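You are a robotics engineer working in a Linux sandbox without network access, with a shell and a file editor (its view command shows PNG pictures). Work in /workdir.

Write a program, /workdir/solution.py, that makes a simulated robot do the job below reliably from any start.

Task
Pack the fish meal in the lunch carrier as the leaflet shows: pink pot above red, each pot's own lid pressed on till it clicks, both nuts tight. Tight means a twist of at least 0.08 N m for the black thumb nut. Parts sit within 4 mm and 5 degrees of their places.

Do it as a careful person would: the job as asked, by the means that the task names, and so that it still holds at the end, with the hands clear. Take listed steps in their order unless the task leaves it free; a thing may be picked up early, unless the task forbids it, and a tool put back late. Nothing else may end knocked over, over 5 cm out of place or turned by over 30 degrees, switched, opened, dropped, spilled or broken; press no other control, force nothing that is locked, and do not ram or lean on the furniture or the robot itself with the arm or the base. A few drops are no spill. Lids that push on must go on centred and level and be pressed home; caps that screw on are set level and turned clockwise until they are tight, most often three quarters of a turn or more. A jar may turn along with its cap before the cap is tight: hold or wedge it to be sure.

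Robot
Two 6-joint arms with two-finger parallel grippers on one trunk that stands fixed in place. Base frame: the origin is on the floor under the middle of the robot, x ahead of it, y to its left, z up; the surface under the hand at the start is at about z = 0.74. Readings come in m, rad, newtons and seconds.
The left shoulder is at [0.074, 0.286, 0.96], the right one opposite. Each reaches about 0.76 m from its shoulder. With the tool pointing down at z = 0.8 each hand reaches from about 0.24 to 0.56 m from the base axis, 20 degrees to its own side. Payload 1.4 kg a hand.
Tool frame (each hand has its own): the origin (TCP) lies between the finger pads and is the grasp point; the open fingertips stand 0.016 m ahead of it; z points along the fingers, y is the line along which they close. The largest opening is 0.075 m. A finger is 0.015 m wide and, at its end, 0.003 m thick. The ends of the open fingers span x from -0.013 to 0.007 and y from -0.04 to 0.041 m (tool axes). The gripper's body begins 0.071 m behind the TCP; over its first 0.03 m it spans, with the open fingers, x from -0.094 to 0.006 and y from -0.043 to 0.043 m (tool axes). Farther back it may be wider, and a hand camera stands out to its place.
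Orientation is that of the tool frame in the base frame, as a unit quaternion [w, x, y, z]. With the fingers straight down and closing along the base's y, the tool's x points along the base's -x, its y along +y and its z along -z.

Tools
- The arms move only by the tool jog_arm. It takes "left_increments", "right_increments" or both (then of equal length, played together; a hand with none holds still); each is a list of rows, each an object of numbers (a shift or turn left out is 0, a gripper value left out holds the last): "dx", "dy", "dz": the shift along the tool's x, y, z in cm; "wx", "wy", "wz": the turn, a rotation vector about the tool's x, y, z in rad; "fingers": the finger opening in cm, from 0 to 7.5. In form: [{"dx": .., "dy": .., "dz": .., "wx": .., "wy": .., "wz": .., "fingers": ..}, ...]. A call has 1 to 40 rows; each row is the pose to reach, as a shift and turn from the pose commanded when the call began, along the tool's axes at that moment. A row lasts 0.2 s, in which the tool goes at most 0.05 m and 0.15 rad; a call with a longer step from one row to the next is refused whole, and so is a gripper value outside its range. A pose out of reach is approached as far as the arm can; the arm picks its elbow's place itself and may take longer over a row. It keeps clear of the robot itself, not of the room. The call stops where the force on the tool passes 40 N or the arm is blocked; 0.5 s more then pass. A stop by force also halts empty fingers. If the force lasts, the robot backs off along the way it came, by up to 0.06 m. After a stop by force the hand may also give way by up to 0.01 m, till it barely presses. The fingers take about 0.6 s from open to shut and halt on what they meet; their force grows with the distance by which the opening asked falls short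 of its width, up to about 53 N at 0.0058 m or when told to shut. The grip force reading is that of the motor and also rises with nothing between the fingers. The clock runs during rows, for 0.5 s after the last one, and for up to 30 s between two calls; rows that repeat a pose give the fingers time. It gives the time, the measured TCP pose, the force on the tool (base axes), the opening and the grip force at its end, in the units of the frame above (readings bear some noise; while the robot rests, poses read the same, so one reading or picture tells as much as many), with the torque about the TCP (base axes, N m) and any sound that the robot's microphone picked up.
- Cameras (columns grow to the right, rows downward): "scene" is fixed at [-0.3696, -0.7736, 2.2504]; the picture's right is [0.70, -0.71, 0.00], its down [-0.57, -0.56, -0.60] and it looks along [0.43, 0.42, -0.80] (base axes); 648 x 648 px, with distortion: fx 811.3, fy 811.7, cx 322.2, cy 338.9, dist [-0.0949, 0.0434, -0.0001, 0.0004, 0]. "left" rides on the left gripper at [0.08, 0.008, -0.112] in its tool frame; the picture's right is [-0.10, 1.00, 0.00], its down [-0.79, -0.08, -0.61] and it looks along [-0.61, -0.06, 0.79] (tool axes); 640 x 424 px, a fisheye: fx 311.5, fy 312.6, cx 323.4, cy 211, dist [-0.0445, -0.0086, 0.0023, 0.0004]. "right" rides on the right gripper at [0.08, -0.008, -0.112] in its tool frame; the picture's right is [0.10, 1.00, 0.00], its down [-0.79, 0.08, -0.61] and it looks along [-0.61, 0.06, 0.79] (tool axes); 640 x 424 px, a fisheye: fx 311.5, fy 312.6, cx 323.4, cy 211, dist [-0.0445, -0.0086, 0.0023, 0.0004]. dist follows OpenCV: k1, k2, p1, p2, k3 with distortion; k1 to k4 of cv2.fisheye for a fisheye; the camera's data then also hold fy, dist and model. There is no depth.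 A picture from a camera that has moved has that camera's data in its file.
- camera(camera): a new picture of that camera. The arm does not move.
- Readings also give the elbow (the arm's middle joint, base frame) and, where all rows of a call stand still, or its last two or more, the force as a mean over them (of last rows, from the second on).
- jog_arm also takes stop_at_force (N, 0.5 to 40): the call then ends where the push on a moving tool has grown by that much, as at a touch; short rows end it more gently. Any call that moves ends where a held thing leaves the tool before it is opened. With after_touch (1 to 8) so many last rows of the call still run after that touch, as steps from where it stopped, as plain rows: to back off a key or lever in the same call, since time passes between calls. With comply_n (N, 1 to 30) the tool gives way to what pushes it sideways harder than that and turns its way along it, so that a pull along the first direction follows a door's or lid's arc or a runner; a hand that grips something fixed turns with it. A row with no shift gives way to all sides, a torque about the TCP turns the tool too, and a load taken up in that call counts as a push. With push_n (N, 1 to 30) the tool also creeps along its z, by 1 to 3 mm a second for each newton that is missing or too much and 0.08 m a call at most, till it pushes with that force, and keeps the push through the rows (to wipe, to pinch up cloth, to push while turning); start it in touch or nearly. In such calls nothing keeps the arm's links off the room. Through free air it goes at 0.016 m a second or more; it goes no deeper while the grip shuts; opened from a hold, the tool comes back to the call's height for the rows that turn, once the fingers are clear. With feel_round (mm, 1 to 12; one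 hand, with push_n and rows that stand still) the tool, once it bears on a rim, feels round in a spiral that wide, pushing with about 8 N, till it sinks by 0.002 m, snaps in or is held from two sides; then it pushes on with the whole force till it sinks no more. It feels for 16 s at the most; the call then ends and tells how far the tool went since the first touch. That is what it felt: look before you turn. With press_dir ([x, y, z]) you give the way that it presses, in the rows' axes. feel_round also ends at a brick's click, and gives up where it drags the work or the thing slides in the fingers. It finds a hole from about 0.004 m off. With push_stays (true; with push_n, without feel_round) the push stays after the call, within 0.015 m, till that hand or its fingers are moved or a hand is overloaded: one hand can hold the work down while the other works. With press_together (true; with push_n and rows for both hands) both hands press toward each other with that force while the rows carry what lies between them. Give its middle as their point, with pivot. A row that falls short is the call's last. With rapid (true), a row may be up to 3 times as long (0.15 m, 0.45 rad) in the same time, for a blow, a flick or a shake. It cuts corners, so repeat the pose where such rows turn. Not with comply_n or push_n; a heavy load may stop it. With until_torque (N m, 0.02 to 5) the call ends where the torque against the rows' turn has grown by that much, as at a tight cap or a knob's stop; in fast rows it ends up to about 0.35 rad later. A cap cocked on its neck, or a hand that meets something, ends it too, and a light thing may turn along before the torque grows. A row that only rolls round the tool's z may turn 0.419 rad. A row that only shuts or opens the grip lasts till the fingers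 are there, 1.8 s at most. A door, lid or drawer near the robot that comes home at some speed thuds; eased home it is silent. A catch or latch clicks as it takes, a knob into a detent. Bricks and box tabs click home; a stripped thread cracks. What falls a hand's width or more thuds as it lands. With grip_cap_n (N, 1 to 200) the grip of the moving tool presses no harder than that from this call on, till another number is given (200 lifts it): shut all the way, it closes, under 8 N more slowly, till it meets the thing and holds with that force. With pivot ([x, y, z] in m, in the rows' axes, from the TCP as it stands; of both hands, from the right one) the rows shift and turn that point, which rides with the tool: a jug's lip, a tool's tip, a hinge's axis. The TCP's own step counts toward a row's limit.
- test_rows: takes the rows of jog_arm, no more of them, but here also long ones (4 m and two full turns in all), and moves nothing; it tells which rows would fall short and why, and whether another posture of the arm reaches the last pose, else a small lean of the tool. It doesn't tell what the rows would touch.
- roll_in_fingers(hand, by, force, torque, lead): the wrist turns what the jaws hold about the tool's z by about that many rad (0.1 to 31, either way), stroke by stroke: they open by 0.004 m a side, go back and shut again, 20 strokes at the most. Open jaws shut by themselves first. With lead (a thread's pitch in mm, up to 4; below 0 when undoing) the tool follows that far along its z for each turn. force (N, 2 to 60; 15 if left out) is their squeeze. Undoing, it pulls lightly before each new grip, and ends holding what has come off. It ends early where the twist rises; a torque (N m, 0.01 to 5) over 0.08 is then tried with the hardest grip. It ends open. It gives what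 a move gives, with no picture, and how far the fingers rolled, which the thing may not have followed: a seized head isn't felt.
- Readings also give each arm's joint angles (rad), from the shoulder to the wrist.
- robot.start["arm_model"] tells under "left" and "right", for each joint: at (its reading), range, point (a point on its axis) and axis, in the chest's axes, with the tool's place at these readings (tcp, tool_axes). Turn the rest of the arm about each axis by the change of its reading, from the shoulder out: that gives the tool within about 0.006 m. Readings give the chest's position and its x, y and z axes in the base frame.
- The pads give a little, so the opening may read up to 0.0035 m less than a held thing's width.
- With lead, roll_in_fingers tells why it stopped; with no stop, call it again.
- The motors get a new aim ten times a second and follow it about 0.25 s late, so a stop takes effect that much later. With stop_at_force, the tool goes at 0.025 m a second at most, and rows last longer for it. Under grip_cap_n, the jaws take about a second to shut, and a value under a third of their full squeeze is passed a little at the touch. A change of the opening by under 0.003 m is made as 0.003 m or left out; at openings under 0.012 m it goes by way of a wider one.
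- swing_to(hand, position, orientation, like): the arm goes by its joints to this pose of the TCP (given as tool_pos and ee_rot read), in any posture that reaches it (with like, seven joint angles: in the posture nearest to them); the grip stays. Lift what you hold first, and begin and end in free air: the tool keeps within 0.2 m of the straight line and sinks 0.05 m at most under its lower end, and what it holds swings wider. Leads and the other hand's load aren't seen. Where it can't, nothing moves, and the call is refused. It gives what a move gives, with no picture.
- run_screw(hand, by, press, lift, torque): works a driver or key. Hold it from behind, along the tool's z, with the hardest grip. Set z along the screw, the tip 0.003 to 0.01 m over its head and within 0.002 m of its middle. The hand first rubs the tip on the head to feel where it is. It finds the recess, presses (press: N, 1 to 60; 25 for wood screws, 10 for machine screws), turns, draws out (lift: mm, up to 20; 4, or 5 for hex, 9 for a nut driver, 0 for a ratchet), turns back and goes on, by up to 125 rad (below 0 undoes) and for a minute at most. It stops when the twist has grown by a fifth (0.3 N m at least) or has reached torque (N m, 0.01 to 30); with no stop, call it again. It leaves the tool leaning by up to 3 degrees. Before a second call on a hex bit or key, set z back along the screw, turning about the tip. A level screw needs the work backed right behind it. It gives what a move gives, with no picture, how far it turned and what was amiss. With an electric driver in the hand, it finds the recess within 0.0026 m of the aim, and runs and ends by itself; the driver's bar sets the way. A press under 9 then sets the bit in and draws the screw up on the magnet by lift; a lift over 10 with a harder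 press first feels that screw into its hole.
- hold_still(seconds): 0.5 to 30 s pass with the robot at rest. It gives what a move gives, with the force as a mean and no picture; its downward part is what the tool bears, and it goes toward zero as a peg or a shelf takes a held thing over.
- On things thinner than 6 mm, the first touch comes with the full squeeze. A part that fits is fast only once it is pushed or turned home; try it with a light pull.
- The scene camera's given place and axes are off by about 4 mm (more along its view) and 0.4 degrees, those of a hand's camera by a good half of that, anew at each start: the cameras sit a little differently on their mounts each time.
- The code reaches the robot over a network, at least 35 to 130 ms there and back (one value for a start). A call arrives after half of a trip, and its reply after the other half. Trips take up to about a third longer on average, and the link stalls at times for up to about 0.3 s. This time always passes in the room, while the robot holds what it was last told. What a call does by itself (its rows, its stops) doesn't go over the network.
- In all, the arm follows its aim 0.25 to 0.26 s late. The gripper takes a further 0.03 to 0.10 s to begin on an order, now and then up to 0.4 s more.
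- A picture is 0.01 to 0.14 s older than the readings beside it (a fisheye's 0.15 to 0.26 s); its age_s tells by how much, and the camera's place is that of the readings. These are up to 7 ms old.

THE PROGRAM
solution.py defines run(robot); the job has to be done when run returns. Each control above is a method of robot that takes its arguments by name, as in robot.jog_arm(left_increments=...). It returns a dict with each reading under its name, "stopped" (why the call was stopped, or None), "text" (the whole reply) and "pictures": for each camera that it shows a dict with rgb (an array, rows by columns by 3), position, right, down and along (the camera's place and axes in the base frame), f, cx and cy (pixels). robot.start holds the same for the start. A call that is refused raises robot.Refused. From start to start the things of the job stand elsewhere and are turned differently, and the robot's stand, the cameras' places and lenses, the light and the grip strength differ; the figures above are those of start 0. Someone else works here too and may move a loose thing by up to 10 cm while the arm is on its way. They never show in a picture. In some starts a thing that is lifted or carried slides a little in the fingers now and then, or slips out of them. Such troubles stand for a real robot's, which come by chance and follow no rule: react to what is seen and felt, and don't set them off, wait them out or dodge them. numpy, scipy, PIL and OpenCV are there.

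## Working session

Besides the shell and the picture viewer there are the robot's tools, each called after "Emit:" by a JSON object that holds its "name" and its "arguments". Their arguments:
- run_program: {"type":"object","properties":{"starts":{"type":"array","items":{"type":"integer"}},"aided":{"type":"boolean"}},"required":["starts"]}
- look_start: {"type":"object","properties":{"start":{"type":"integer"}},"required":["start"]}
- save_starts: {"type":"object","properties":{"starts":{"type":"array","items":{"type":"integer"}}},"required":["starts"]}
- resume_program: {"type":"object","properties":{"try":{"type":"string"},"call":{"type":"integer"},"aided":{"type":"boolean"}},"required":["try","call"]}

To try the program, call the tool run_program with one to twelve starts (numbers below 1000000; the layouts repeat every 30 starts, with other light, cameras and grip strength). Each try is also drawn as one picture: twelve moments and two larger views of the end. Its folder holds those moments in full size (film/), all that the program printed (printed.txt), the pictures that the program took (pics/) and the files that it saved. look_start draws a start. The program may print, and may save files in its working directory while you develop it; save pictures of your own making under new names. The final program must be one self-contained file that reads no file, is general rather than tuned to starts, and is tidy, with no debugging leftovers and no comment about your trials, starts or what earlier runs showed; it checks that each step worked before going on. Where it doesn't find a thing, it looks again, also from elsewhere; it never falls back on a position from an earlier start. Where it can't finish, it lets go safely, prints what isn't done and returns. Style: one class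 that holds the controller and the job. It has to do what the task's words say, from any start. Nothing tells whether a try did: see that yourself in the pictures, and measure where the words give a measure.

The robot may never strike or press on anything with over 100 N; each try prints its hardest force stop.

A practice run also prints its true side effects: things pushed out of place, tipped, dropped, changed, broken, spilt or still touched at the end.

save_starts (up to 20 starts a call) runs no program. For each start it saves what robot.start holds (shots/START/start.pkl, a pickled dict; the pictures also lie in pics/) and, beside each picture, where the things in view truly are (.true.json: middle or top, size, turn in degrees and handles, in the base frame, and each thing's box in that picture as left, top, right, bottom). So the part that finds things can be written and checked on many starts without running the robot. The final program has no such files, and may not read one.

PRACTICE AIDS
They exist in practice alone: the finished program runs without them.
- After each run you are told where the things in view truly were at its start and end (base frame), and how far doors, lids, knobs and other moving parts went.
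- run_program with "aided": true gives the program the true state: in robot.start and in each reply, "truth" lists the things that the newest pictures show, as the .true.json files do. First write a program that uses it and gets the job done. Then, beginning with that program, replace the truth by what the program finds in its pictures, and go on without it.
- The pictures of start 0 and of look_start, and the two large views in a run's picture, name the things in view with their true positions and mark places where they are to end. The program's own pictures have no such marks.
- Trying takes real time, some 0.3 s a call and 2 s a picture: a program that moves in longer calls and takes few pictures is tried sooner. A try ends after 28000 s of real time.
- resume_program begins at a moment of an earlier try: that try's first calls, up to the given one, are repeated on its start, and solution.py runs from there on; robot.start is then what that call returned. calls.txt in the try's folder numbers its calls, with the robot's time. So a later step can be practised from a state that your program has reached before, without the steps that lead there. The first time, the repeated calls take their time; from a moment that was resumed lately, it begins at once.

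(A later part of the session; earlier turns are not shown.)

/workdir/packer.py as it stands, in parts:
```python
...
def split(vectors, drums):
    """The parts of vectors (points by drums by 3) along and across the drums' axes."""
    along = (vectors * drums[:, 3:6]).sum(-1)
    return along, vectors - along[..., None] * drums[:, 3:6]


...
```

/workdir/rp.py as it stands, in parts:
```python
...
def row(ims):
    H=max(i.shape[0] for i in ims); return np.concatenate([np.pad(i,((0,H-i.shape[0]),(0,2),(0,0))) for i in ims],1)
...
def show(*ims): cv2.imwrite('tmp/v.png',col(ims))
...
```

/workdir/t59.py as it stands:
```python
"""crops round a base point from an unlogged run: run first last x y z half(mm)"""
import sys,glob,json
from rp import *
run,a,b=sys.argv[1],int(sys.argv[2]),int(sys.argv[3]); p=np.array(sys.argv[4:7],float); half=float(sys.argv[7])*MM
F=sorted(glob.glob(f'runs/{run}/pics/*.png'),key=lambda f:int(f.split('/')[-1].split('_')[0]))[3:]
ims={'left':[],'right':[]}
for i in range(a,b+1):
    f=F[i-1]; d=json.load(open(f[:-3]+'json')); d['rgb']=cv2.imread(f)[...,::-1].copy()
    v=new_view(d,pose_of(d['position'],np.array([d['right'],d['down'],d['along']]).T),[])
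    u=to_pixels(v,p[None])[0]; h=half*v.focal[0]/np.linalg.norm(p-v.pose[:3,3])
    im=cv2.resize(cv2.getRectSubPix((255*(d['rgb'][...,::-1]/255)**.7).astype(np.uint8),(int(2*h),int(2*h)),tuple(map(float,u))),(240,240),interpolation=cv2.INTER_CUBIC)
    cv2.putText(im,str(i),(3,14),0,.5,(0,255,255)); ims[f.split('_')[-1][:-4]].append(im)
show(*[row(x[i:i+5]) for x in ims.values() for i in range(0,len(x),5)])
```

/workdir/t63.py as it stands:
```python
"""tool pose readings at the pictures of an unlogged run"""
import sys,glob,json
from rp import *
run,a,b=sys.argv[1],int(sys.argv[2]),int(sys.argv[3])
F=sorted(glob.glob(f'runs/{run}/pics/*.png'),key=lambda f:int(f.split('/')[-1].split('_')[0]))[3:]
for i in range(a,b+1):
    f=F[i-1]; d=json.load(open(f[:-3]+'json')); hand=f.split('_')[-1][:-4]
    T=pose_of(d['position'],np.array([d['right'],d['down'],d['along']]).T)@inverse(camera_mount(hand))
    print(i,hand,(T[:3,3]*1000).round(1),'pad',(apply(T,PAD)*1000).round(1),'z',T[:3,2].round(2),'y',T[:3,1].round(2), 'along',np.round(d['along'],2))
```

```bash
cd /workdir && cat parts/b_shapes.py parts/c_vision.py
```

```text
# ---------------------------------------------------------------- the parts

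TABLE, TRAY, TRAY_SIZE = 0.740, 0.744, (0.34, 0.29)
ROD_X, ROD_TOP, RING_Y, TIER_STEP, NEST = 0.072, 0.187, 0.0285, 0.046, 0.004
# Name, hue (degrees) and saturation; a pot's filling looks a little different from its lid.
TINTS = (("red", 2, 0.76), ("red", 16, 0.8), ("yellow", 44, 0.83), ("green", 127, 0.6), ("green", 92, 0.57),
         ("pink", 334, 0.5), ("pink", 338, 0.3), ("tray", 153, 0.32), ("table", 38, 0.19))
FISH = ("red", "yellow")
BEAD = 2


def drum(radius, low, high, bore=0.0, x=0.0, y=0.0, drawn=True):
    """An upright cylinder or tube, given in mm: base, axis, length, radius, bore, its kind of edges."""
    return [x * MM, y * MM, low * MM, 0, 0, 1, (high - low) * MM, radius * MM, bore * MM, drawn]


def shape(drums, rim, height, weight, corners=(), round_=True):
    """A kind of part: cylinders, its plainest rim (radius, level) and a mirrored path of edges, in mm."""
    paths = [np.array(corners) * MM * (i, j, 1) for i in (1, -1) for j in (1, -1) if corners]
    return SimpleNamespace(drums=np.array(drums).reshape(-1, 10), radius=rim[0] * MM, level=rim[1] * MM,
                           height=height * MM, weight=weight, round=round_,
                           edges=[pair for path in paths for pair in zip(path, path[1:])])


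TIER = ([drum(60.1, 4, 49, 59.35), drum(61, 48, 50, 59, drawn=BEAD), drum(58, 0, 4, drawn=False)]
        + [drum(9, 36.5, 42.5, 4.1, x) for x in (-72, 72)])
SHAPES = {
    "frame": shape([drum(63, 7.9, 8), drum(62.8, 0, 7.9, drawn=False)]
                   + [drum(2.65, *ends, x=x) for x in (-72, 72) for ends in ((8, 178), (178, 186.5))],
                   (63, 8), 187, 2.0, [(62, 11, 8), (81, 11, 8), (81, 0, 8)], False),
    "rice tier": shape(TIER + [drum(59.6, 0, 30, drawn=False)], (60, 50), 50, 4.3, round_=False),
    "cup tier": shape(TIER + [drum(27.7, 4, 11, 24.4, y=y) for y in (-28.5, 28.5)], (60, 50), 50, 1.8,
                      round_=False),
    "pot": shape([drum(24.1, 1.5, 31.8, 22.1), drum(22.2, 2, 23.8)], (23.5, 32), 32, 0.3),
    "lid": shape([drum(27.1, 0, 8.3)], (27.1, 8.3), 10, 0.1),
    "cover": shape([drum(61.6, 5.5, 6), drum(60, 2, 6, drawn=False), drum(11.8, 7, 21)], (61.6, 6), 21, 1.0),
    "handle": shape([drum(11, 0, 4, 4, x, drawn=False) for x in (-72, 72)]
                    + [drum(11, 0, 4, x=x, drawn=False) for x in range(-56, 57, 14)]
                    + [drum(4.1, 3.5, 4, x=x) for x in (-72, 72)]
                    + [drum(2.6, 4, 30, x=x) for x in (-45, 45)]
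                    + [[-0.027, 0, 0.036, 1, 0, 0, 0.054, 0.007, 0, True]], (11, 4), 43, 1.0,
                    [(0, 11, 4), (83, 11, 4), (83, 0, 4)], False),
    "nut": shape([drum(12.5, 5.4, 15), drum(3.1, 14.5, 15), drum(6.5, 0, 5.4)], (12.6, 14), 15, 0.1),
}
PARTS = ([("frame", None), ("rice tier", None), ("cup tier", None), ("cup tier", None), ("cover", None),
          ("handle", None)] + list(product(("pot", "lid"), ("red", "yellow", "green", "pink")))
         + [("nut", "black")] * 2)


def name_of(kind, colour):
    return f"{colour} {kind}" if colour else kind


def new_thing(kind, pose, colour=None):
    """A part on the table, equal to no other. It gets a seat once it is packed, and counts as lost when it isn't
    where it was."""
    return SimpleNamespace(identity=object(), kind=kind, shape=SHAPES[kind], pose=pose, colour=colour,
                           name=name_of(kind, colour), seat=None, lost=False, moved=False, home=pose, tried=[])


def drums_of(things):
    """The cylinders of these things in the base frame."""
    rows = [np.c_[apply(t.pose, t.shape.drums[:, :3]), t.shape.drums[:, 3:6] @ t.pose[:3, :3].T,
                  t.shape.drums[:, 6:]] for t in things]
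    return np.concatenate(rows + [np.empty((0, 10))])


def split(vectors, drums):
    """The parts of vectors (points by drums by 3) along and across the drums' axes."""
    along = (vectors * drums[:, 3:6]).sum(-1)
    return along, vectors - along[..., None] * drums[:, 3:6]


def hidden(points, eye, drums, slack=0.3 * MM):
    """Tells which points the drums hide from the eye."""
    height, offset = split(points[:, None] - drums[:, :3], drums)
    rise, run = split((eye - points)[:, None], drums)
    a, b, c = (run * run).sum(-1) + 1e-12, (run * offset).sum(-1), (offset * offset).sum(-1)

    def inside(radius):
        half = np.sqrt(np.maximum(b * b - a * (c - radius ** 2), 0))
        return (-b - half) / a, (-b + half) / a

    ends = np.sort(np.stack([slack - height, drums[:, 6] - slack - height]) / (rise + 1e-12), axis=0)
    (enter, leave), (bore_in, bore_out) = inside(drums[:, 7] - slack), inside(drums[:, 8] + slack)
    enter, leave = np.maximum(np.maximum(enter, ends[0]), 0), np.minimum(np.minimum(leave, ends[1]), 1)
    return ((enter < leave) & ((enter < bore_in) | (leave > bore_out)) & (drums[:, 6] > 2 * slack)).any(1)


def distances(points, drums):
    """How far each point is from each drum; below 0 inside it."""
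    height, offset = split(points[:, None] - drums[:, :3], drums)
    radius = np.linalg.norm(offset, axis=-1)
    sideways = np.maximum(radius - drums[:, 7], np.where(drums[:, 8] > 0, drums[:, 8] - radius, -1))
    endways = np.maximum(-height, height - drums[:, 6])
    return np.hypot(np.maximum(sideways, 0), np.maximum(endways, 0)) + np.minimum(np.maximum(sideways, endways), 0)


def room_between(a, b):
    """The gap between two things as seen from above."""
    one, two = drums_of([a]), drums_of([b])
    return (np.linalg.norm(one[:, None, :2] - two[:, :2], axis=2) - one[:, None, 7] - two[:, 7]).min()


# Outline of a finger as its camera sees it, in mm: tool x, distance from the pad, tool z.
FINGER_OUTLINE = ((-32.2, 0, -23.1), (-19.9, 0, -3.1), (-4.6, 0, 15.3), (5.6, 0.6, 16.5), (6.1, 2.8, 16.5),
                  (6.1, 5.6, 3.5), (6.1, 7, -7.5), (6.1, 12.8, -23.1), (6.1, 19.6, -39.1))


def finger_corners(opening, side):
    """The corners of one wedge-shaped finger in the tool's axes, from its tip back."""
    stations = ((16, -8, 3), (-4, -20, 7), (-24, -36, 13), (-58, -90, 24), (-71, -94, 24))
    return np.array([[(x, side * (opening / MM / 2 + y), z) for x, y in product((6, far), (0, thick))]
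                     for z, far, thick in stations]) * MM


# ---------------------------------------------------------------- pictures

def to_pixels(view, points):
    local = apply(inverse(view.pose), points)
    radius = np.hypot(local[..., 0], local[..., 1]) + 1e-12
    angle = np.minimum(np.arctan2(radius, local[..., 2]), 1.5)
    bent = angle * np.polyval([*view.dist[::-1], 1], angle ** 2)
    return local[..., :2] * (bent / radius)[..., None] * view.focal + view.centre


def to_rays(view, pixels):
    """Unit rays in the camera's axes."""
    flat = (pixels - view.centre) / view.focal
    angle = bent = np.linalg.norm(flat, axis=-1) + 1e-12
    for _ in range(8):
        angle = bent / np.polyval([*view.dist[::-1], 1], angle ** 2)
    return np.c_[flat * (np.sin(angle) / bent)[:, None], np.cos(angle)]


def sample(image, pixels, method=cv2.INTER_LINEAR):
    return cv2.remap(image, pixels.astype(np.float32), None, method)


def edge_field(rgb):
    """Thin edges as vectors at twice their normal's angle, of length up to 1 whatever the contrast."""
    image = cv2.GaussianBlur(rgb.astype(np.float32), (0, 0), 0.8)
    dx, dy = cv2.Sobel(image, -1, 1, 0, scale=1 / 8), cv2.Sobel(image, -1, 0, 1, scale=1 / 8)
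    field = np.dstack([(dx * dx - dy * dy).sum(2), (2 * dx * dy).sum(2)])
    slope = np.sqrt(np.linalg.norm(field, axis=2)) + 1e-3
    ridge = cv2.morphologyEx(slope, cv2.MORPH_TOPHAT, np.ones((5, 5))) ** 2
    return field * (ridge / slope ** 2 / (cv2.dilate(ridge, np.ones((3, 3))) + 16))[..., None]


def free_mask(view, hands):
    """Marks the pixels that neither the lens's rim nor one of the hands (pose, opening) covers."""
    mask = np.zeros(view.rgb.shape[:2], np.uint8)
    cv2.circle(mask, tuple(int(c) for c in view.centre), int(1.02 * view.focal[0]), 1, -1)
    mask[:3], mask[:, :3], mask[:, -3:], mask[335:] = 0, 0, 0, 0
    for tool, opening in hands:
        fingers = [finger_corners(opening, side) for side in (1, -1)]
        lumps = [finger[i:i + 2].reshape(-1, 3) for finger in fingers for i in range(3)]
        if np.linalg.norm(apply(inverse(tool), view.pose[:3, 3])) > 0.17:
            lumps.append(np.array(list(product((-0.094, 0.1), (-0.045, 0.045), (-0.2, -0.09)))))
            lumps.append(np.array(list(product((-0.094, 0.006), (-0.045, 0.045), (-0.1, -0.055)))))
        for lump in lumps:
            if apply(inverse(view.pose) @ tool, lump)[:, 2].mean() > 0:
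                hull = cv2.convexHull(to_pixels(view, apply(tool, lump)).astype(np.int32))
                cv2.fillConvexPoly(mask, hull, 0)
                cv2.polylines(mask, [hull], True, 0, 7)
    return mask


def curves_of(thing, view, spacing=4.0):
    """Yields the points and tangents of each edge of a thing, some pixels apart."""
    eye = view.pose[:3, 3]
    step = spacing * np.linalg.norm(thing.pose[:3, 3] - eye) / view.focal[0]

    def line(start, end):
        count = int(np.linalg.norm(end - start) / step) + 1
        return start + np.outer((np.arange(count) + 0.5) / count, end - start), np.tile(end - start, (count, 1))

    for row in drums_of([thing]):
        base, axis, (length, radius, bore, drawn) = row[:3], row[3:6], row[6:]
        if not drawn:
            continue
        across = np.cross(axis, eye - base)
        distance = np.linalg.norm(across) + 1e-9
        across, toward = across / distance, np.cross(across, axis) / distance

        def ring(size, level):
            count = max(12, int(2 * np.pi * size / step))
            angles = np.arange(count)[:, None] * 2 * np.pi / count
            return (base + level * axis + size * (np.cos(angles) * toward + np.sin(angles) * across),
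                    np.cos(angles) * across - np.sin(angles) * toward)

        if drawn == BEAD:
            points, tangents = ring((radius + bore) / 2, length / 2)
            normals = np.cross(tangents, eye - points)
            normals *= 0.52 * length / np.linalg.norm(normals, axis=1)[:, None]
            yield from ((points + normals, tangents), (points - normals, tangents))
            continue
        levels = (length, 0) if length > MM else (length,)
        yield from (ring(size, level) for level in levels for size in (radius, bore) if size)
        if distance > 1.2 * radius and length > MM:
            near = base + radius ** 2 / distance * toward
            side = radius * np.sqrt(1 - (radius / distance) ** 2) * across
            flanks = line(near + side, near + side + length * axis), line(near - side + length * axis, near - side)
            yield tuple(np.concatenate(part) for part in zip(*flanks))
    for edge in thing.shape.edges:
        yield line(*apply(thing.pose, edge))


def outline(thing, view, drums):
    """The visible edge points of a thing: pixels, normals, and how the pixels follow a twist."""
    curves = list(curves_of(thing, view))
    points, tangents = (np.concatenate(part) for part in zip(*curves))
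    curve = np.repeat(np.arange(len(curves)), [len(c[0]) for c in curves])
    pixels = to_pixels(view, points)
    seen = sample(view.mask, pixels[None], cv2.INTER_NEAREST)[0] > 0
    seen[seen] = ~hidden(points[seen], view.pose[:3, 3], drums)
    if seen.sum() < 8:
        return None
    points, pixels = points[seen], pixels[seen]
    slope = (to_pixels(view, points[:, None] + 1e-5 * np.eye(3)) - pixels[:, None]).transpose(0, 2, 1) / 1e-5
    along = np.einsum("nij,nj->ni", slope, tangents[seen])
    normals = along[:, ::-1] * (1, -1) / (np.linalg.norm(along, axis=1)[:, None] + 1e-12)
    return SimpleNamespace(thing=thing, view=view, pixels=pixels, normals=normals, curve=curve[seen],
                           motion=np.concatenate([slope, np.cross(points[:, None], slope)], axis=2))


def edge_match(line, field, twists=np.zeros((1, 6))):
    """For each twist and each point of an outline, how well an edge of the picture lies on it."""
    moved = line.pixels + (twists @ line.motion.reshape(-1, 6).T).reshape(len(twists), -1, 2)
    x, y = line.normals.T
    found = sample(field, moved)
    return np.maximum(found[..., 0] * (x * x - y * y) + found[..., 1] * 2 * x * y, 0)


def edge_equations(line, reach):
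    """Normal equations for the twist that lays an outline on the nearest edges within reach (pixels)."""
    steps = np.arange(-9, 10) * 0.5
    profile = line.pixels[:, None] + steps[:, None] * line.normals[:, None]
    sideways = line.normals[:, None, ::-1] * (1, -1)
    colours = sum(sample(line.view.smooth, profile + k * sideways, cv2.INTER_CUBIC) for k in (-1, 0, 1)) / 3
    slope = np.linalg.norm(colours[:, 2:] - colours[:, :-2], axis=2)
    before, peak, after = slope[:, :-2], slope[:, 1:-1], slope[:, 2:]
    offsets = steps[2:-2] + 0.25 * (after - before) / np.maximum(2 * peak - before - after, 1e-6)
    merit = ((peak >= before) & (peak >= after)) * peak ** 2 / (peak ** 2 + 30) / (1 + (offsets / reach) ** 2) ** 2
    best = np.arange(len(merit)), merit.argmax(1)
    counts = np.bincount(line.curve)
    weight = merit[best] / 0.35 ** 2 / np.sqrt(1 + counts[line.curve] / 5)
    rows = np.c_[np.einsum("ni,nij->nj", line.normals, line.motion), np.eye(len(counts))[line.curve]]
    matrix = rows.T @ (rows * weight[:, None]) + np.diag([0] * 6 + [1 / 0.3 ** 2] * len(counts))
    vector = rows.T @ (weight * np.clip(offsets[best], -4, 4))
    # Each edge may look a little too wide or too narrow; these unknowns are eliminated.
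    gain = matrix[:6, 6:] / np.diag(matrix)[6:]
    return matrix[:6, :6] - gain @ matrix[6:, :6], vector[:6] - gain @ vector[6:]


def new_fit(views, things, blocks, scenery=()):
    """Unknown small motions of things and cameras, in blocks: (spreads, [(thing or view, its twists)])."""
    ends = np.cumsum([len(sigma) for sigma, _ in blocks])
    fit = SimpleNamespace(views=views, things=things, scenery=list(scenery), values=np.zeros(ends[-1]),
                          spread=np.concatenate([sigma for sigma, _ in blocks]),
                          parts=[slice(end - len(sigma), end) for end, (sigma, _) in zip(ends, blocks)],
                          basis={id(node): np.zeros((6, ends[-1])) for node in views + things})
    for part, (_, members) in zip(fit.parts, blocks):
        for node, twists in members:
            fit.basis[id(node)][:, part] = twists
    return fit


def relative(fit, a, b):
    return fit.basis[id(a)] - fit.basis[id(b)]


def outlines(fit, views, part=slice(None)):
    drums = drums_of(fit.things + fit.scenery)
    lines = (outline(t, v, drums) for t in fit.things for v in views if relative(fit, t, v)[:, part].any())
    return [line for line in lines if line]


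def advance(fit, step):
    fit.values += step
    for node in fit.views + fit.things:
        node.pose = screw(fit.basis[id(node)] @ step) @ node.pose


def search(fit, index, views, gain=0.0):
    """Tries many values for one block, ever closer round those that suit these views best, and takes the best
    if it betters the match by some share. Most trials keep a few of the edges where they lie, so that they
    follow narrow valleys of the match."""
    part, random = fit.parts[index], np.random.default_rng(0)
    lines, sigma = outlines(fit, views, part), fit.spread[part]
    bases = [relative(fit, line.thing, line.view)[:, part] * sigma for line in lines]
    holds = [np.zeros((len(sigma), len(sigma)))]
    for line, basis in zip(lines, bases):
        rows = np.einsum("ni,nij->nj", line.normals, line.motion) @ basis
        holds += [rows[line.curve == c].T @ rows[line.curve == c] / 5 for c in np.unique(line.curve)]
    elite, holds = np.zeros((1, len(sigma))), np.array(holds)

    def noise(scale):
        kept = random.integers(len(holds), size=random.integers(4))
        stiffness = np.eye(len(sigma)) / scale ** 2 + holds[kept].sum(0)
        return random.normal(size=(25, len(sigma))) @ np.linalg.inv(np.linalg.cholesky(stiffness))

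    def scores(trials, blur):
        total = -0.35 * ((trials + fit.values[part] / sigma) ** 2).sum(1)
        for line, basis in zip(lines, bases):
            weight = (1 + blur) / np.sqrt(1 + np.bincount(line.curve)[line.curve] / 20)
            total += edge_match(line, line.view.edges[blur], trials @ basis.T) @ weight
        return total

    for count, scale, blur in ((60, 1, 1), (40, 1, 1), (30, 0.4, 1), (30, 0.4, 0), (20, 0.1, 0)):
        steps = np.concatenate([noise(scale) for _ in range(count)])
        trials = np.r_[elite, elite[random.integers(len(elite), size=len(steps))] + steps]
        elite = trials[np.argsort(-scores(trials, blur))[:20]]
    before, after = scores(np.array([0 * sigma, elite[0]]), 0)
    if after > before + gain * abs(before):
        step = np.zeros(len(fit.spread))
        step[part] = elite[0] * sigma
        advance(fit, step)


def polish(fit, reach, extra=()):
    """One Gauss-Newton step; extra holds further equations (node, node, matrix, vector)."""
    matrix, vector = np.diag(fit.spread ** -2), -fit.values / fit.spread ** 2
    terms = [(line.thing, line.view, *edge_equations(line, reach)) for line in outlines(fit, fit.views)]
    for a, b, local_matrix, local_vector in terms + list(extra):
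        basis = relative(fit, a, b)
        matrix += basis.T @ local_matrix @ basis
        vector += basis.T @ local_vector
    advance(fit, np.linalg.solve(matrix, vector))


# The support that a thing needs to count as found, and as still being where it is expected.
SEEN, FAINT = 0.24, 0.16


def support(group, views, things):
    """The share of some things' outlines that the views bear out."""
    drums = drums_of(things)
    lines = [line for line in (outline(thing, view, drums) for thing in group for view in views) if line]
    return sum(edge_match(line, line.view.edges[0]).sum() for line in lines) / (
        sum(len(line.pixels) for line in lines) + 10)


def spread(across, height, tilt, yaw):
    """The spread of a pose, from mm and degrees."""
    return np.array([across * MM, across * MM, height * MM, tilt * DEG, tilt * DEG, yaw * DEG])


def block(sigma, *nodes):
    """Unknowns that move some things or a view as one body."""
    centre = nodes[0].pose[:3, 3] + (nodes[0].shape.height / 2 * UP if hasattr(nodes[0], "shape") else 0)
    return sigma, [(node, about(centre)) for node in nodes]


def new_view(picture, pose, hands):
    view = SimpleNamespace(rgb=picture["rgb"], pose=pose, focal=np.array([picture["f"], picture["fy"]]),
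                           centre=np.array([picture["cx"], picture["cy"]]), dist=np.array(picture["dist"][:4]))
    field = edge_field(view.rgb)
    view.edges = field, cv2.GaussianBlur(field, (0, 0), 1.5)
    view.smooth = cv2.GaussianBlur(view.rgb.astype(np.float32), (0, 0), 0.5)
    view.mask = free_mask(view, hands)
    return view
```

```bash
cd /workdir && python3 t59.py 030_start75 276 305 0.289 0.080 0.937 30
```

```text
(no output)
```

View /workdir/tmp/v.png

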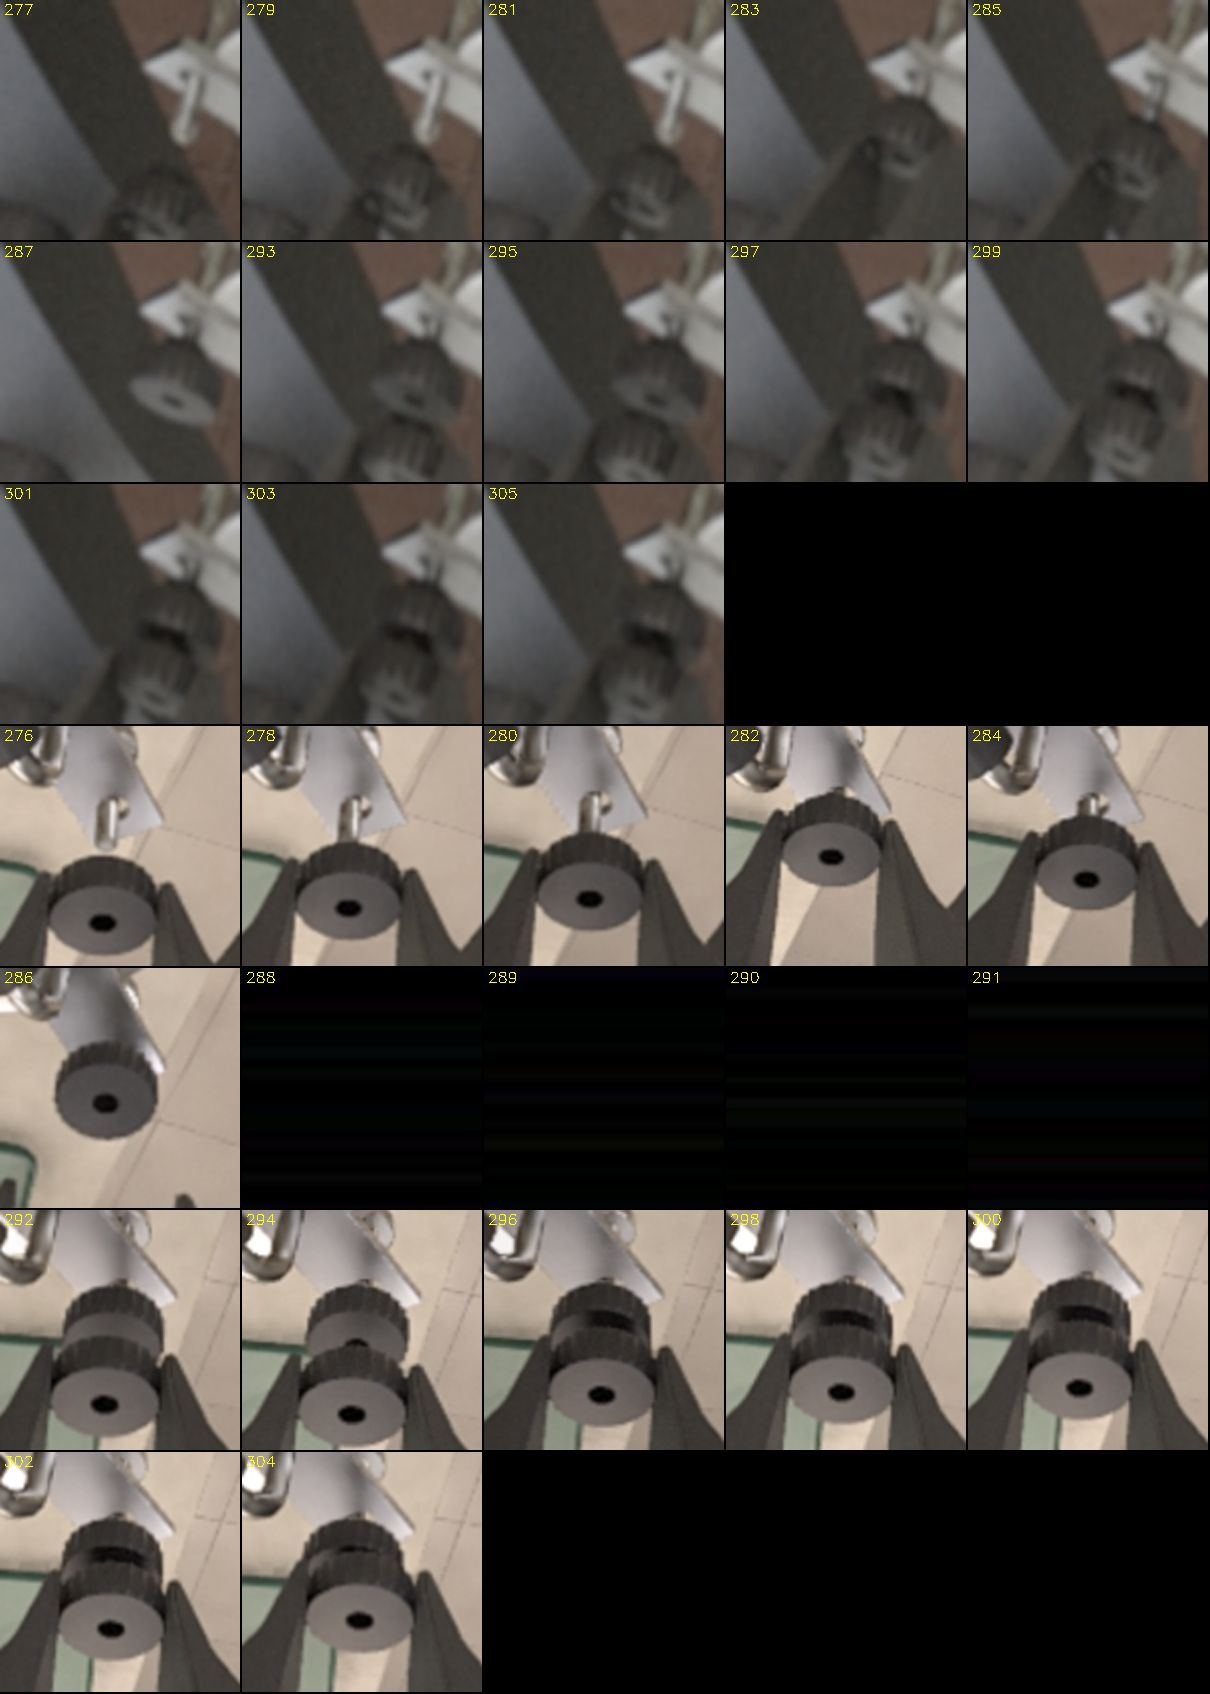

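```bash
cd /workdir && cat > t75.py <<'E'
"""whole pictures of an unlogged run, small: run i j k ..."""
import sys,glob
from rp import *
run=sys.argv[1]
F=sorted(glob.glob(f'runs/{run}/pics/*.png'),key=lambda f:int(f.split('/')[-1].split('_')[0]))[3:]
ims=[]
for i in map(int,sys.argv[2:]):
    im=cv2.imread(F[i-1])[20:340,120:520].copy(); cv2.putText(im,str(i),(3,14),0,.5,(0,255,255)); ims.append(im)
show(*[row(ims[i:i+4]) for i in range(0,len(ims),4)])
E
python3 t75.py 030_start71 61 62 63 64 65 73 77 115 116 117 118 135 136 137 141 142; python3 t63.py 030_start71 61 64 | cut -c1-110;  python3 t63.py 030_start71 115 118 | cut -c1-110; python3 t63.py 030_start71 135 143 | cut -c1-110
```

```text
61 right [ 656.1 -414.5  816. ] pad [ 664.2 -415.9  802.2] z [ 0.56 -0.09 -0.83] y [0.17 0.99 0.  ] along [ 0.
62 right [ 659.4 -415.9  786.2] pad [ 667.4 -417.2  772.4] z [ 0.55 -0.09 -0.83] y [0.17 0.99 0.  ] along [ 0.
63 right [ 659.9 -417.7  763.5] pad [ 667.9 -419.2  749.7] z [ 0.55 -0.1  -0.83] y [ 0.17  0.98 -0.  ] along [
64 right [ 655.6 -417.   771.3] pad [ 663.4 -418.4  757.4] z [ 0.54 -0.09 -0.84] y [ 0.17  0.99 -0.  ] along [
115 right [ 366.9 -456.9  804.2] pad [ 371.3 -459.6  789. ] z [ 0.32 -0.2  -0.93] y [ 0.5   0.87 -0.01] along 
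116 right [ 366.3 -458.6  771.5] pad [ 370.6 -461.2  756.3] z [ 0.32 -0.19 -0.93] y [ 0.49  0.87 -0.01] along 
117 right [ 367.  -459.3  755.1] pad [ 371.4 -461.9  739.9] z [ 0.33 -0.19 -0.93] y [ 0.49  0.87 -0.01] along 
118 right [ 363.8 -457.3  770.5] pad [ 368.2 -459.9  755.2] z [ 0.32 -0.19 -0.93] y [ 0.49  0.87 -0.01] along 
135 right [348.2 -63.  887.9] pad [350.8 -60.6 872.3] z [ 0.2   0.19 -0.96] y [-0.67  0.74  0.  ] along [ 0.56
136 left [268.6 196.2 982.5] pad [271.2 195.6 966.7] z [ 0.22 -0.06 -0.97] y [0.31 0.95 0.01] along [ 0.72 -0.
137 right [351.9 -63.1 852.9] pad [354.4 -60.8 837.2] z [ 0.2   0.18 -0.96] y [-0.66  0.75  0.  ] along [ 0.56
138 left [268.6 196.2 982.5] pad [271.2 195.6 966.7] z [ 0.22 -0.06 -0.97] y [0.31 0.95 0.01] along [ 0.72 -0.
139 right [352.5 -58.7 839.9] pad [355.1 -56.4 824.2] z [ 0.21  0.19 -0.96] y [-0.66  0.75  0.  ] along [ 0.56
140 left [268.4 196.2 982.5] pad [271.1 195.6 966.7] z [ 0.22 -0.06 -0.97] y [0.31 0.95 0.01] along [ 0.72 -0.
141 right [352.8 -60.2 840.7] pad [355.3 -58.1 825. ] z [ 0.2   0.17 -0.96] y [-0.66  0.75 -0.01] along [ 0.56
142 right [ 472.1 -188.9  763.1] pad [ 475.8 -188.1  747.5] z [ 0.29  0.06 -0.96] y [-0.21  0.98  0.  ] along 
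143 right [ 472.9 -190.9  778.6] pad [ 476.2 -190.2  762.9] z [ 0.27  0.05 -0.96] y [-0.2   0.98 -0.  ] along 
```

View /workdir/tmp/v.png

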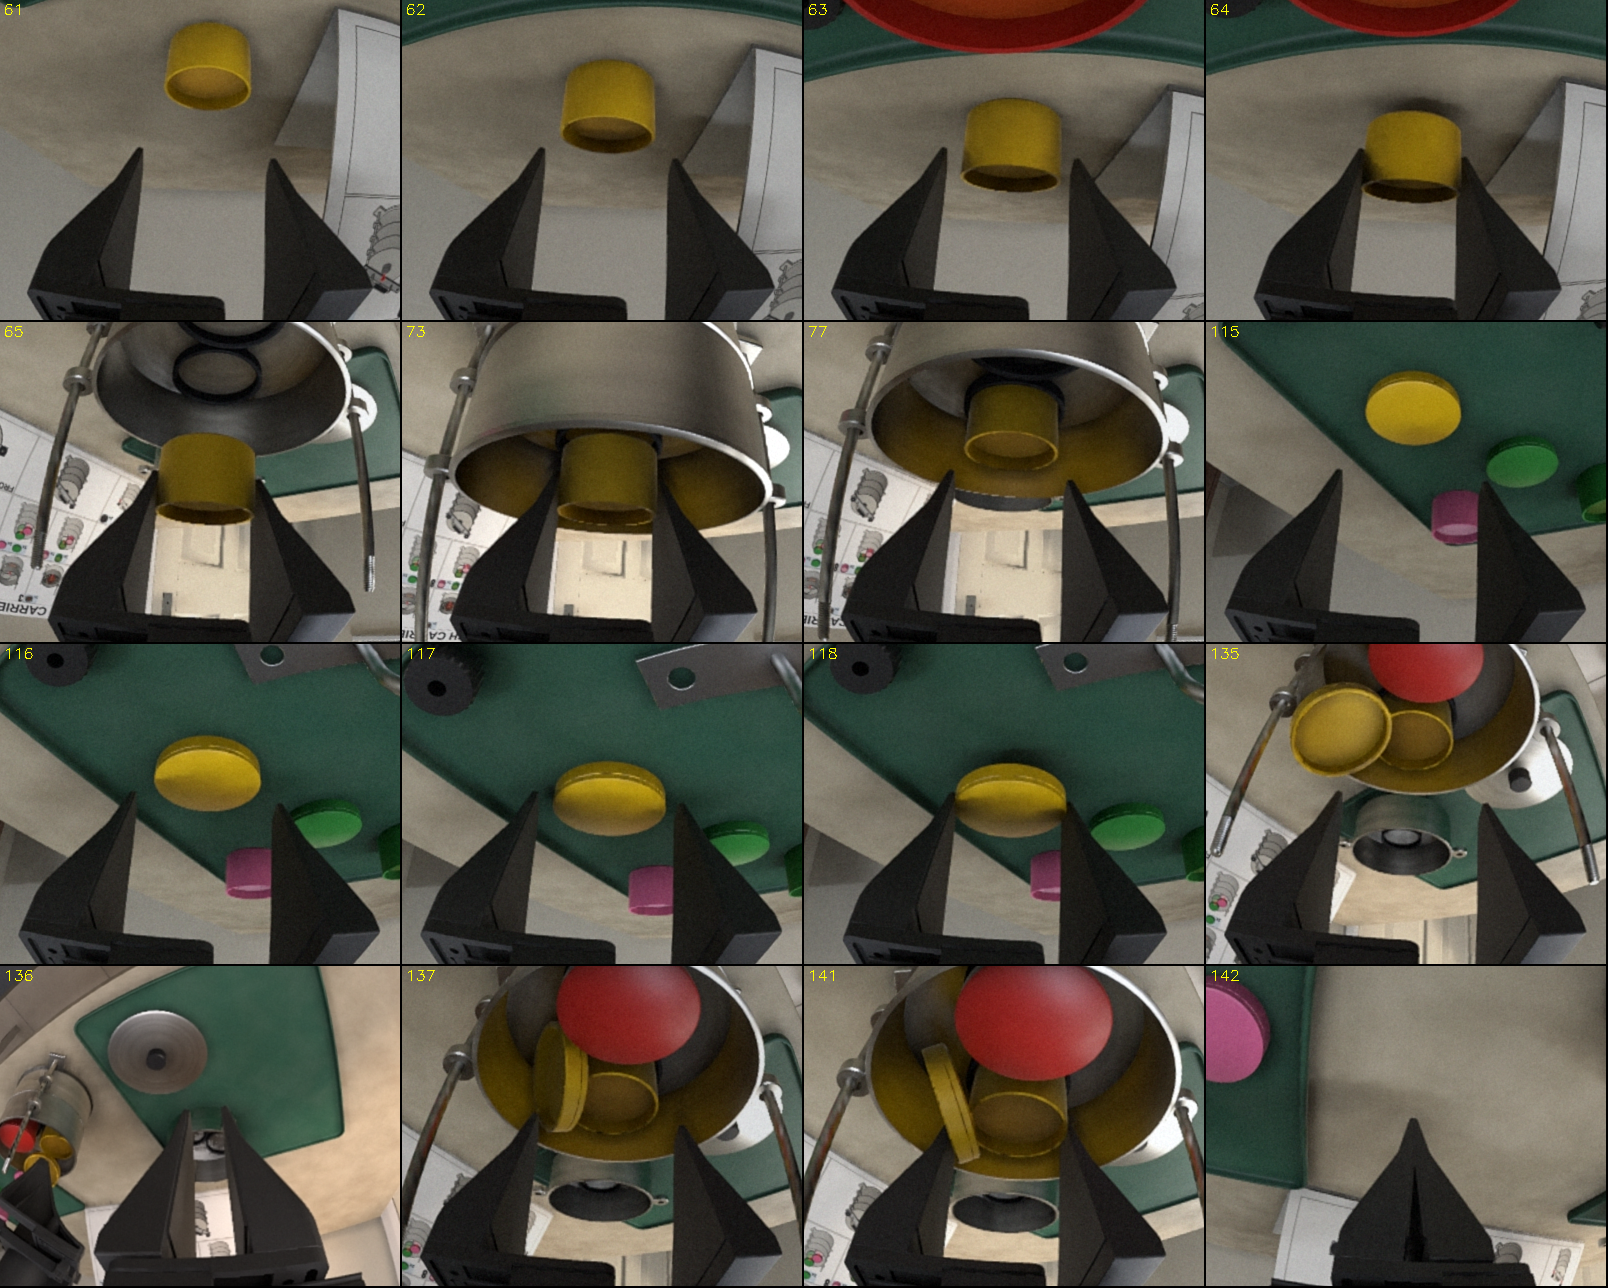

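```bash
cd /workdir && cat rp.py | head -60; for i in 65 66 67 68 69 70 71 72 73 74; do echo "-- t$i"; head -1 t$i.py; done; cat t66.py; cat devrun.py | head -80
```

```text
"""offline replay of logged looks"""
import glob,devrun
from dv import *
from devrun import records
import functools
@functools.lru_cache(8)
def looks(run): return {r['shots'][0][1]:r for r in records(run) if r['kind']=='look'}
@functools.lru_cache(8)
def files(run): return [f for f in sorted(glob.glob(f'runs/{run}/pics/*.png'),key=lambda f:int(f.split('/')[-1].split('_')[0])) ][-sum(r['kind']=='call' and r['control']=='camera' for r in records(run)):]
class Off(LunchPacker):
    def __init__(s,run,k,after=False):
        s.r=r=looks(run)[k]; s.__dict__.update(pickle.loads(r['after' if after else 'state'])); s.run=run; s.views=[]
        for t in s.things: t.shape=SHAPES[t.kind]
        s.arm=s.arms[r['hand']]; s.target=None if r['target'] is None else s.things[r['target']]; s.T=[t for sh in r['shots'] for t in sh[5]]
    def shoot(s,arm):
        h,n,pic,q,hands,T=[x for x in s.r['shots'] if x[0]==arm.hand][0]
        return {**pic,'rgb':cv2.imread(files(s.run)[n-1])[...,::-1].copy()},q,hands
    def view(s,arm,shot=None):
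        v=super().view(arm,shot); s.views.append(v); return v
    def go(s): s.sup=s.look(s.arm,s.target); return s
def crop(v,things,centre,half,s=3,raw=False):
    u=to_pixels(v,np.array(centre)[None])[0]; h=half*v.focal[0]/np.linalg.norm(centre-v.pose[:3,3]); s=s or 330/h
    im=overlay(v,things,None if not raw else [],s) if not raw else cv2.resize((255*(v.rgb[...,::-1]/255)**.8).astype(np.uint8),None,fx=s,fy=s,interpolation=cv2.INTER_CUBIC)
    return cv2.getRectSubPix(im,(int(2*h*s),int(2*h*s)),(float(int(u[0]*s)),float(int(u[1]*s))))
def row(ims):
    H=max(i.shape[0] for i in ims); return np.concatenate([np.pad(i,((0,H-i.shape[0]),(0,2),(0,0))) for i in ims],1)
def col(ims):
    W=max(i.shape[1] for i in ims); return np.concatenate([np.pad(i,((0,2),(0,W-i.shape[1]),(0,0))) for i in ims],0)
def show(*ims): cv2.imwrite('tmp/v.png',col(ims))
def plane(v,pose,z,xr,yr,s=5000,grid=.01,gam=.8,thing=None):
    X,Y=np.meshgrid(np.arange(*xr,1/s),np.arange(*yr,1/s)); uv=to_pixels(v,apply(pose,np.dstack([X,Y,0*X+z])))
    im=sample(v.rgb[...,::-1].copy(),uv,cv2.INTER_CUBIC); im=(255*(im/255)**gam).astype(np.uint8)
    for x in np.arange(np.ceil(xr[0]/grid),xr[1]/grid)*grid:
        u=int(round((x-xr[0])*s)); im[::8,u:u+1]=(0,255,255); cv2.putText(im,'%d'%round(x*1e3),(u+1,im.shape[0]-3),0,0.35,(0,255,255))
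    for y in np.arange(np.ceil(yr[0]/grid),yr[1]/grid)*grid:
        u=int(round((y-yr[0])*s)); im[u:u+1,::8]=(0,255,255); cv2.putText(im,'%d'%round(y*1e3),(1,u-2),0,0.35,(0,255,255))
    return im
-- t65
"""post-descent looks of inserts in aided runs: estimated and true height over the seat"""
-- t66
import sys,glob,re
-- t67
import sys
-- t68
"""held nut: distance from own camera at the pick and at later looks; true height error near the rod"""
-- t69
"""cache held-nut looks near the rod (after-state + aside view pose)"""
-- t70
import sys
-- t71
import pickle,numpy as np,itertools
-- t72
"""sequential replay of held-nut looks with the new code"""
-- t73
import pickle,numpy as np,itertools
-- t74
import sys,glob
import sys,glob,re
for run in sorted(sum([glob.glob(f'runs/{r}_start*') for r in sys.argv[1:]],[])):
    try: L=open(run+'/live.txt').read().split('\n')
    except: continue
    last={};flag=None
    for l in L:
        m=re.search(r'plan (.*?) (left|right) \[(.*?)\]',l)
        if m:
            p=[float(x) for x in m[3].split()]
            if flag and m[1] in last:
                q=last[m[1]]; print(run[5:],m[1],q,'->',p,'d %.0f'%((p[0]-q[0])**2+(p[1]-q[1])**2)**.5,'|',flag[:50]); 
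            flag=None; last[m[1]]=p
        if 'Trying again' in l: flag=l.split('again: ')[1]
"""dev wrapper: logs, checkpoints, resume"""
import sys,os,time,pickle,shutil,resource,traceback
import packer as P
from packer import *
cv2.setNumThreads(1)
np.set_printoptions(precision=1,suppress=True,linewidth=200)
KIND={'carrier frame':'frame','rice tier':'rice tier','cup tier':'cup tier','round carrier cover':'cover','carrier handle':'handle','black thumb nut':'black nut'}
class Halt(Exception): pass
class Dev(LunchPacker):
    SKIP=('fails','robot','troubles','f','log','shots','replay','stop_at','t0')
    def __init__(s,robot,stop_at=None,resume=None):
        super().__init__(robot); shutil.copy(P.__file__,'packer_used.py')
        s.f=open('live.txt','w'); s.log=open('log.pkl','wb'); s.n=0; s.t=0; s.npic=0; s.results=[]; s.replay=0; s.stop_at=stop_at; s.t0=time.time(); s.truth={}; s.shots=[]; s.last={}
        P.print=s.say
        if resume:
            s.__dict__.update(resume); s.replay=len(s.results); s.npic=0; s.undone=[f"{c} {k}" if c else k for k,c in PARTS]; s.note(robot.start)
            for t in s.things: t.shape=SHAPES[t.kind]
        s.k=0
    def say(s,*a):
        m=f'[{s.n} {s.t:.0f}s] '+' '.join(map(str,a)); s.f.write(m+'\n'); s.f.flush()
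        if not m.split('] ',1)[1].startswith((' ','STEP')): print(m)
        if 'Trying again' in m:
            s.fails+=1
            if s.fails>=s.maxfails: raise Halt
    fails=0; maxfails=7
    def state(s): return pickle.dumps({k:v for k,v in s.__dict__.items() if k not in s.SKIP})
    def rec(s,kind,**k): pickle.dump(dict(kind=kind,n=s.n,t=s.t,**k),s.log); s.log.flush()
    def call(s,control,**k):
        if os.path.exists('/workdir/tmp/stop') or os.path.exists('stop'): raise Halt
        try: r=super().call(control,**k)
        except s.robot.Refused as e:
            s.say('REFUSED',control,e); raise
        s.n+=1; s.t=r.get('t',s.t)
        if 'left_tool_pos' in r: s.last={a:b for a,b in r.items() if a not in('pictures','truth','text')}
        extra=[l for l in r['text'].split('\n') if l and not l.startswith(('t:','left_','right_','chest','left joints','right joints','taken'))]
        if control=='camera': s.truth=r.get('truth',[]); s.npic+=1; extra=[]
        if (r.get('stopped') or extra) and not(control=='test_rows' and 'every row is' in r['text']): s.say(' *',control,r.get('stopped'),str(extra)[:260])
        s.rec('call',control=control,args={a:(b if not a.endswith('increments') else (len(b),b[-1])) for a,b in k.items()},reply=s.last,extra=extra,
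              arms={h:(a.q,a.sent,a.aim,a.trim,a.load[0],a.width) for h,a in s.arms.items()})
        return r
    def shoot(s,arm):
        r=super().shoot(arm); s.shots.append((arm.hand,s.npic,{k:v for k,v in r[0].items() if k!='rgb'},r[1],r[2],s.truth)); s.rec('shot',shot=s.shots[-1]); return r
    def true(s,thing,T):
        c=[t for t in T if KIND.get(t['name'],t['name']).replace('dip ','') in(thing.name,thing.kind)]
        return min(c,key=lambda t:np.linalg.norm(np.array(t['centre'])-thing.pose[:3,3])) if c else None
    def look(s,arm,target=None):
        st=s.state(); s.shots=[]; t0=time.time(); ti=target and s.things.index(target)
        if target and target.seat: s.restack()
        b=target and target.pose.copy(); g=arm.held and arm.grasp.copy()
        r=super().look(arm,target); m=f'  look {arm.hand[0]} #{s.shots[0][1]} {target.name if target else "-"} sup {r:.2f}'
        if target: m+=f' moved {(target.pose-b)[:3,3]*1e3} {wrap(yaw_of(target.pose)-yaw_of(b))/DEG:.1f} z {target.pose[2,3]*1e3:.1f} tilt {tilt_of(target.pose)/DEG:.1f}'
        if arm.held:
            m+=f' | held {support([arm.held],s.lastviews,s.things):.2f} {(arm.grasp-g)[:3,3]*1e3} {rotvec(arm.grasp@inverse(g))/DEG} tilt {tilt_of(arm.held.pose)/DEG:.1f}'
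            if s.seat: m+=f' miss {(arm.held.pose-seat_pose(s.seat))[:3,3]*1e3} side {side_miss(arm.held,s.seat)*1e3:.1f}'
        T=[t for sh in s.shots for t in sh[5]]
        if T and target:
            a=s.true(target,T); h=arm.held and s.true(arm.held,T); mid=lambda t:apply(t.pose,[0,0,t.shape.height/2])
            if a: m+=f' || T {(mid(target)-a["centre"])*1e3} tilt {a["tilt"]}'
            if a and h: m+=f' rel {(mid(arm.held)-h["centre"]-mid(target)+a["centre"])*1e3} htilt {h["tilt"]}'
        s.say(m,f'({time.time()-t0:.0f}s)'); s.rec('look',state=st,hand=arm.hand,target=ti,shots=s.shots,after=s.state(),support=r); s.lastviews=None; return r
    seat=None; lastviews=None; SKIP=SKIP+('lastviews',)
    def view(s,arm,shot=None):
        v=super().view(arm,shot)
        if shot is None: s.lastviews=(s.lastviews or [])+[v]
        return v
    def insert(s,arm,seat):
        s.seat=seat
        try: super().insert(arm,seat)
        finally: s.seat=None
    def plan(s,arm,thing,seats,obs):
        p=super().plan(arm,thing,seats,obs); hd=lambda T:np.arctan2(-T[0,1],T[1,1])/DEG
        s.say(' plan',thing.name,arm.hand,np.round(thing.pose[:2,3]*1e3),'' if seats[0].base else 'FETCH',p and 'cost %.1f pitch %.0f hd %.0f -> %.0f'%(p.cost,np.arcsin(p.pose[2,0])/-DEG,hd(p.pose),hd(p.end))); return p
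    def home_in(s,arm,pose,*a):
        n=s.n; r=super().home_in(arm,pose,*a); s.say(f'  home {s.n-n} calls {(s.tool(arm)-pose)[:3,3]*1e3} {rotvec(s.tool(arm)@inverse(pose))/DEG} trim {arm.trim*1e3}'); return r
    def steer(s,arm,goal,step):
        n=s.n; r=super().steer(arm,goal,step); s.say(f'  steer {s.n-n} calls {r} {(s.tool(arm)-goal)[:3,3]*1e3} {rotvec(s.tool(arm)@inverse(goal))/DEG} F {np.array(s.last[arm.hand+"_ft_force"])}'); return r
    def set_fingers(s,arm,o,squeeze=200):
        super().set_fingers(arm,o,squeeze)
        if o==0: s.say(f'  grip {arm.width*1e3:.1f} force {s.last[arm.hand+"_grasp_force"]}')
    def persist(s,step,*a):
```

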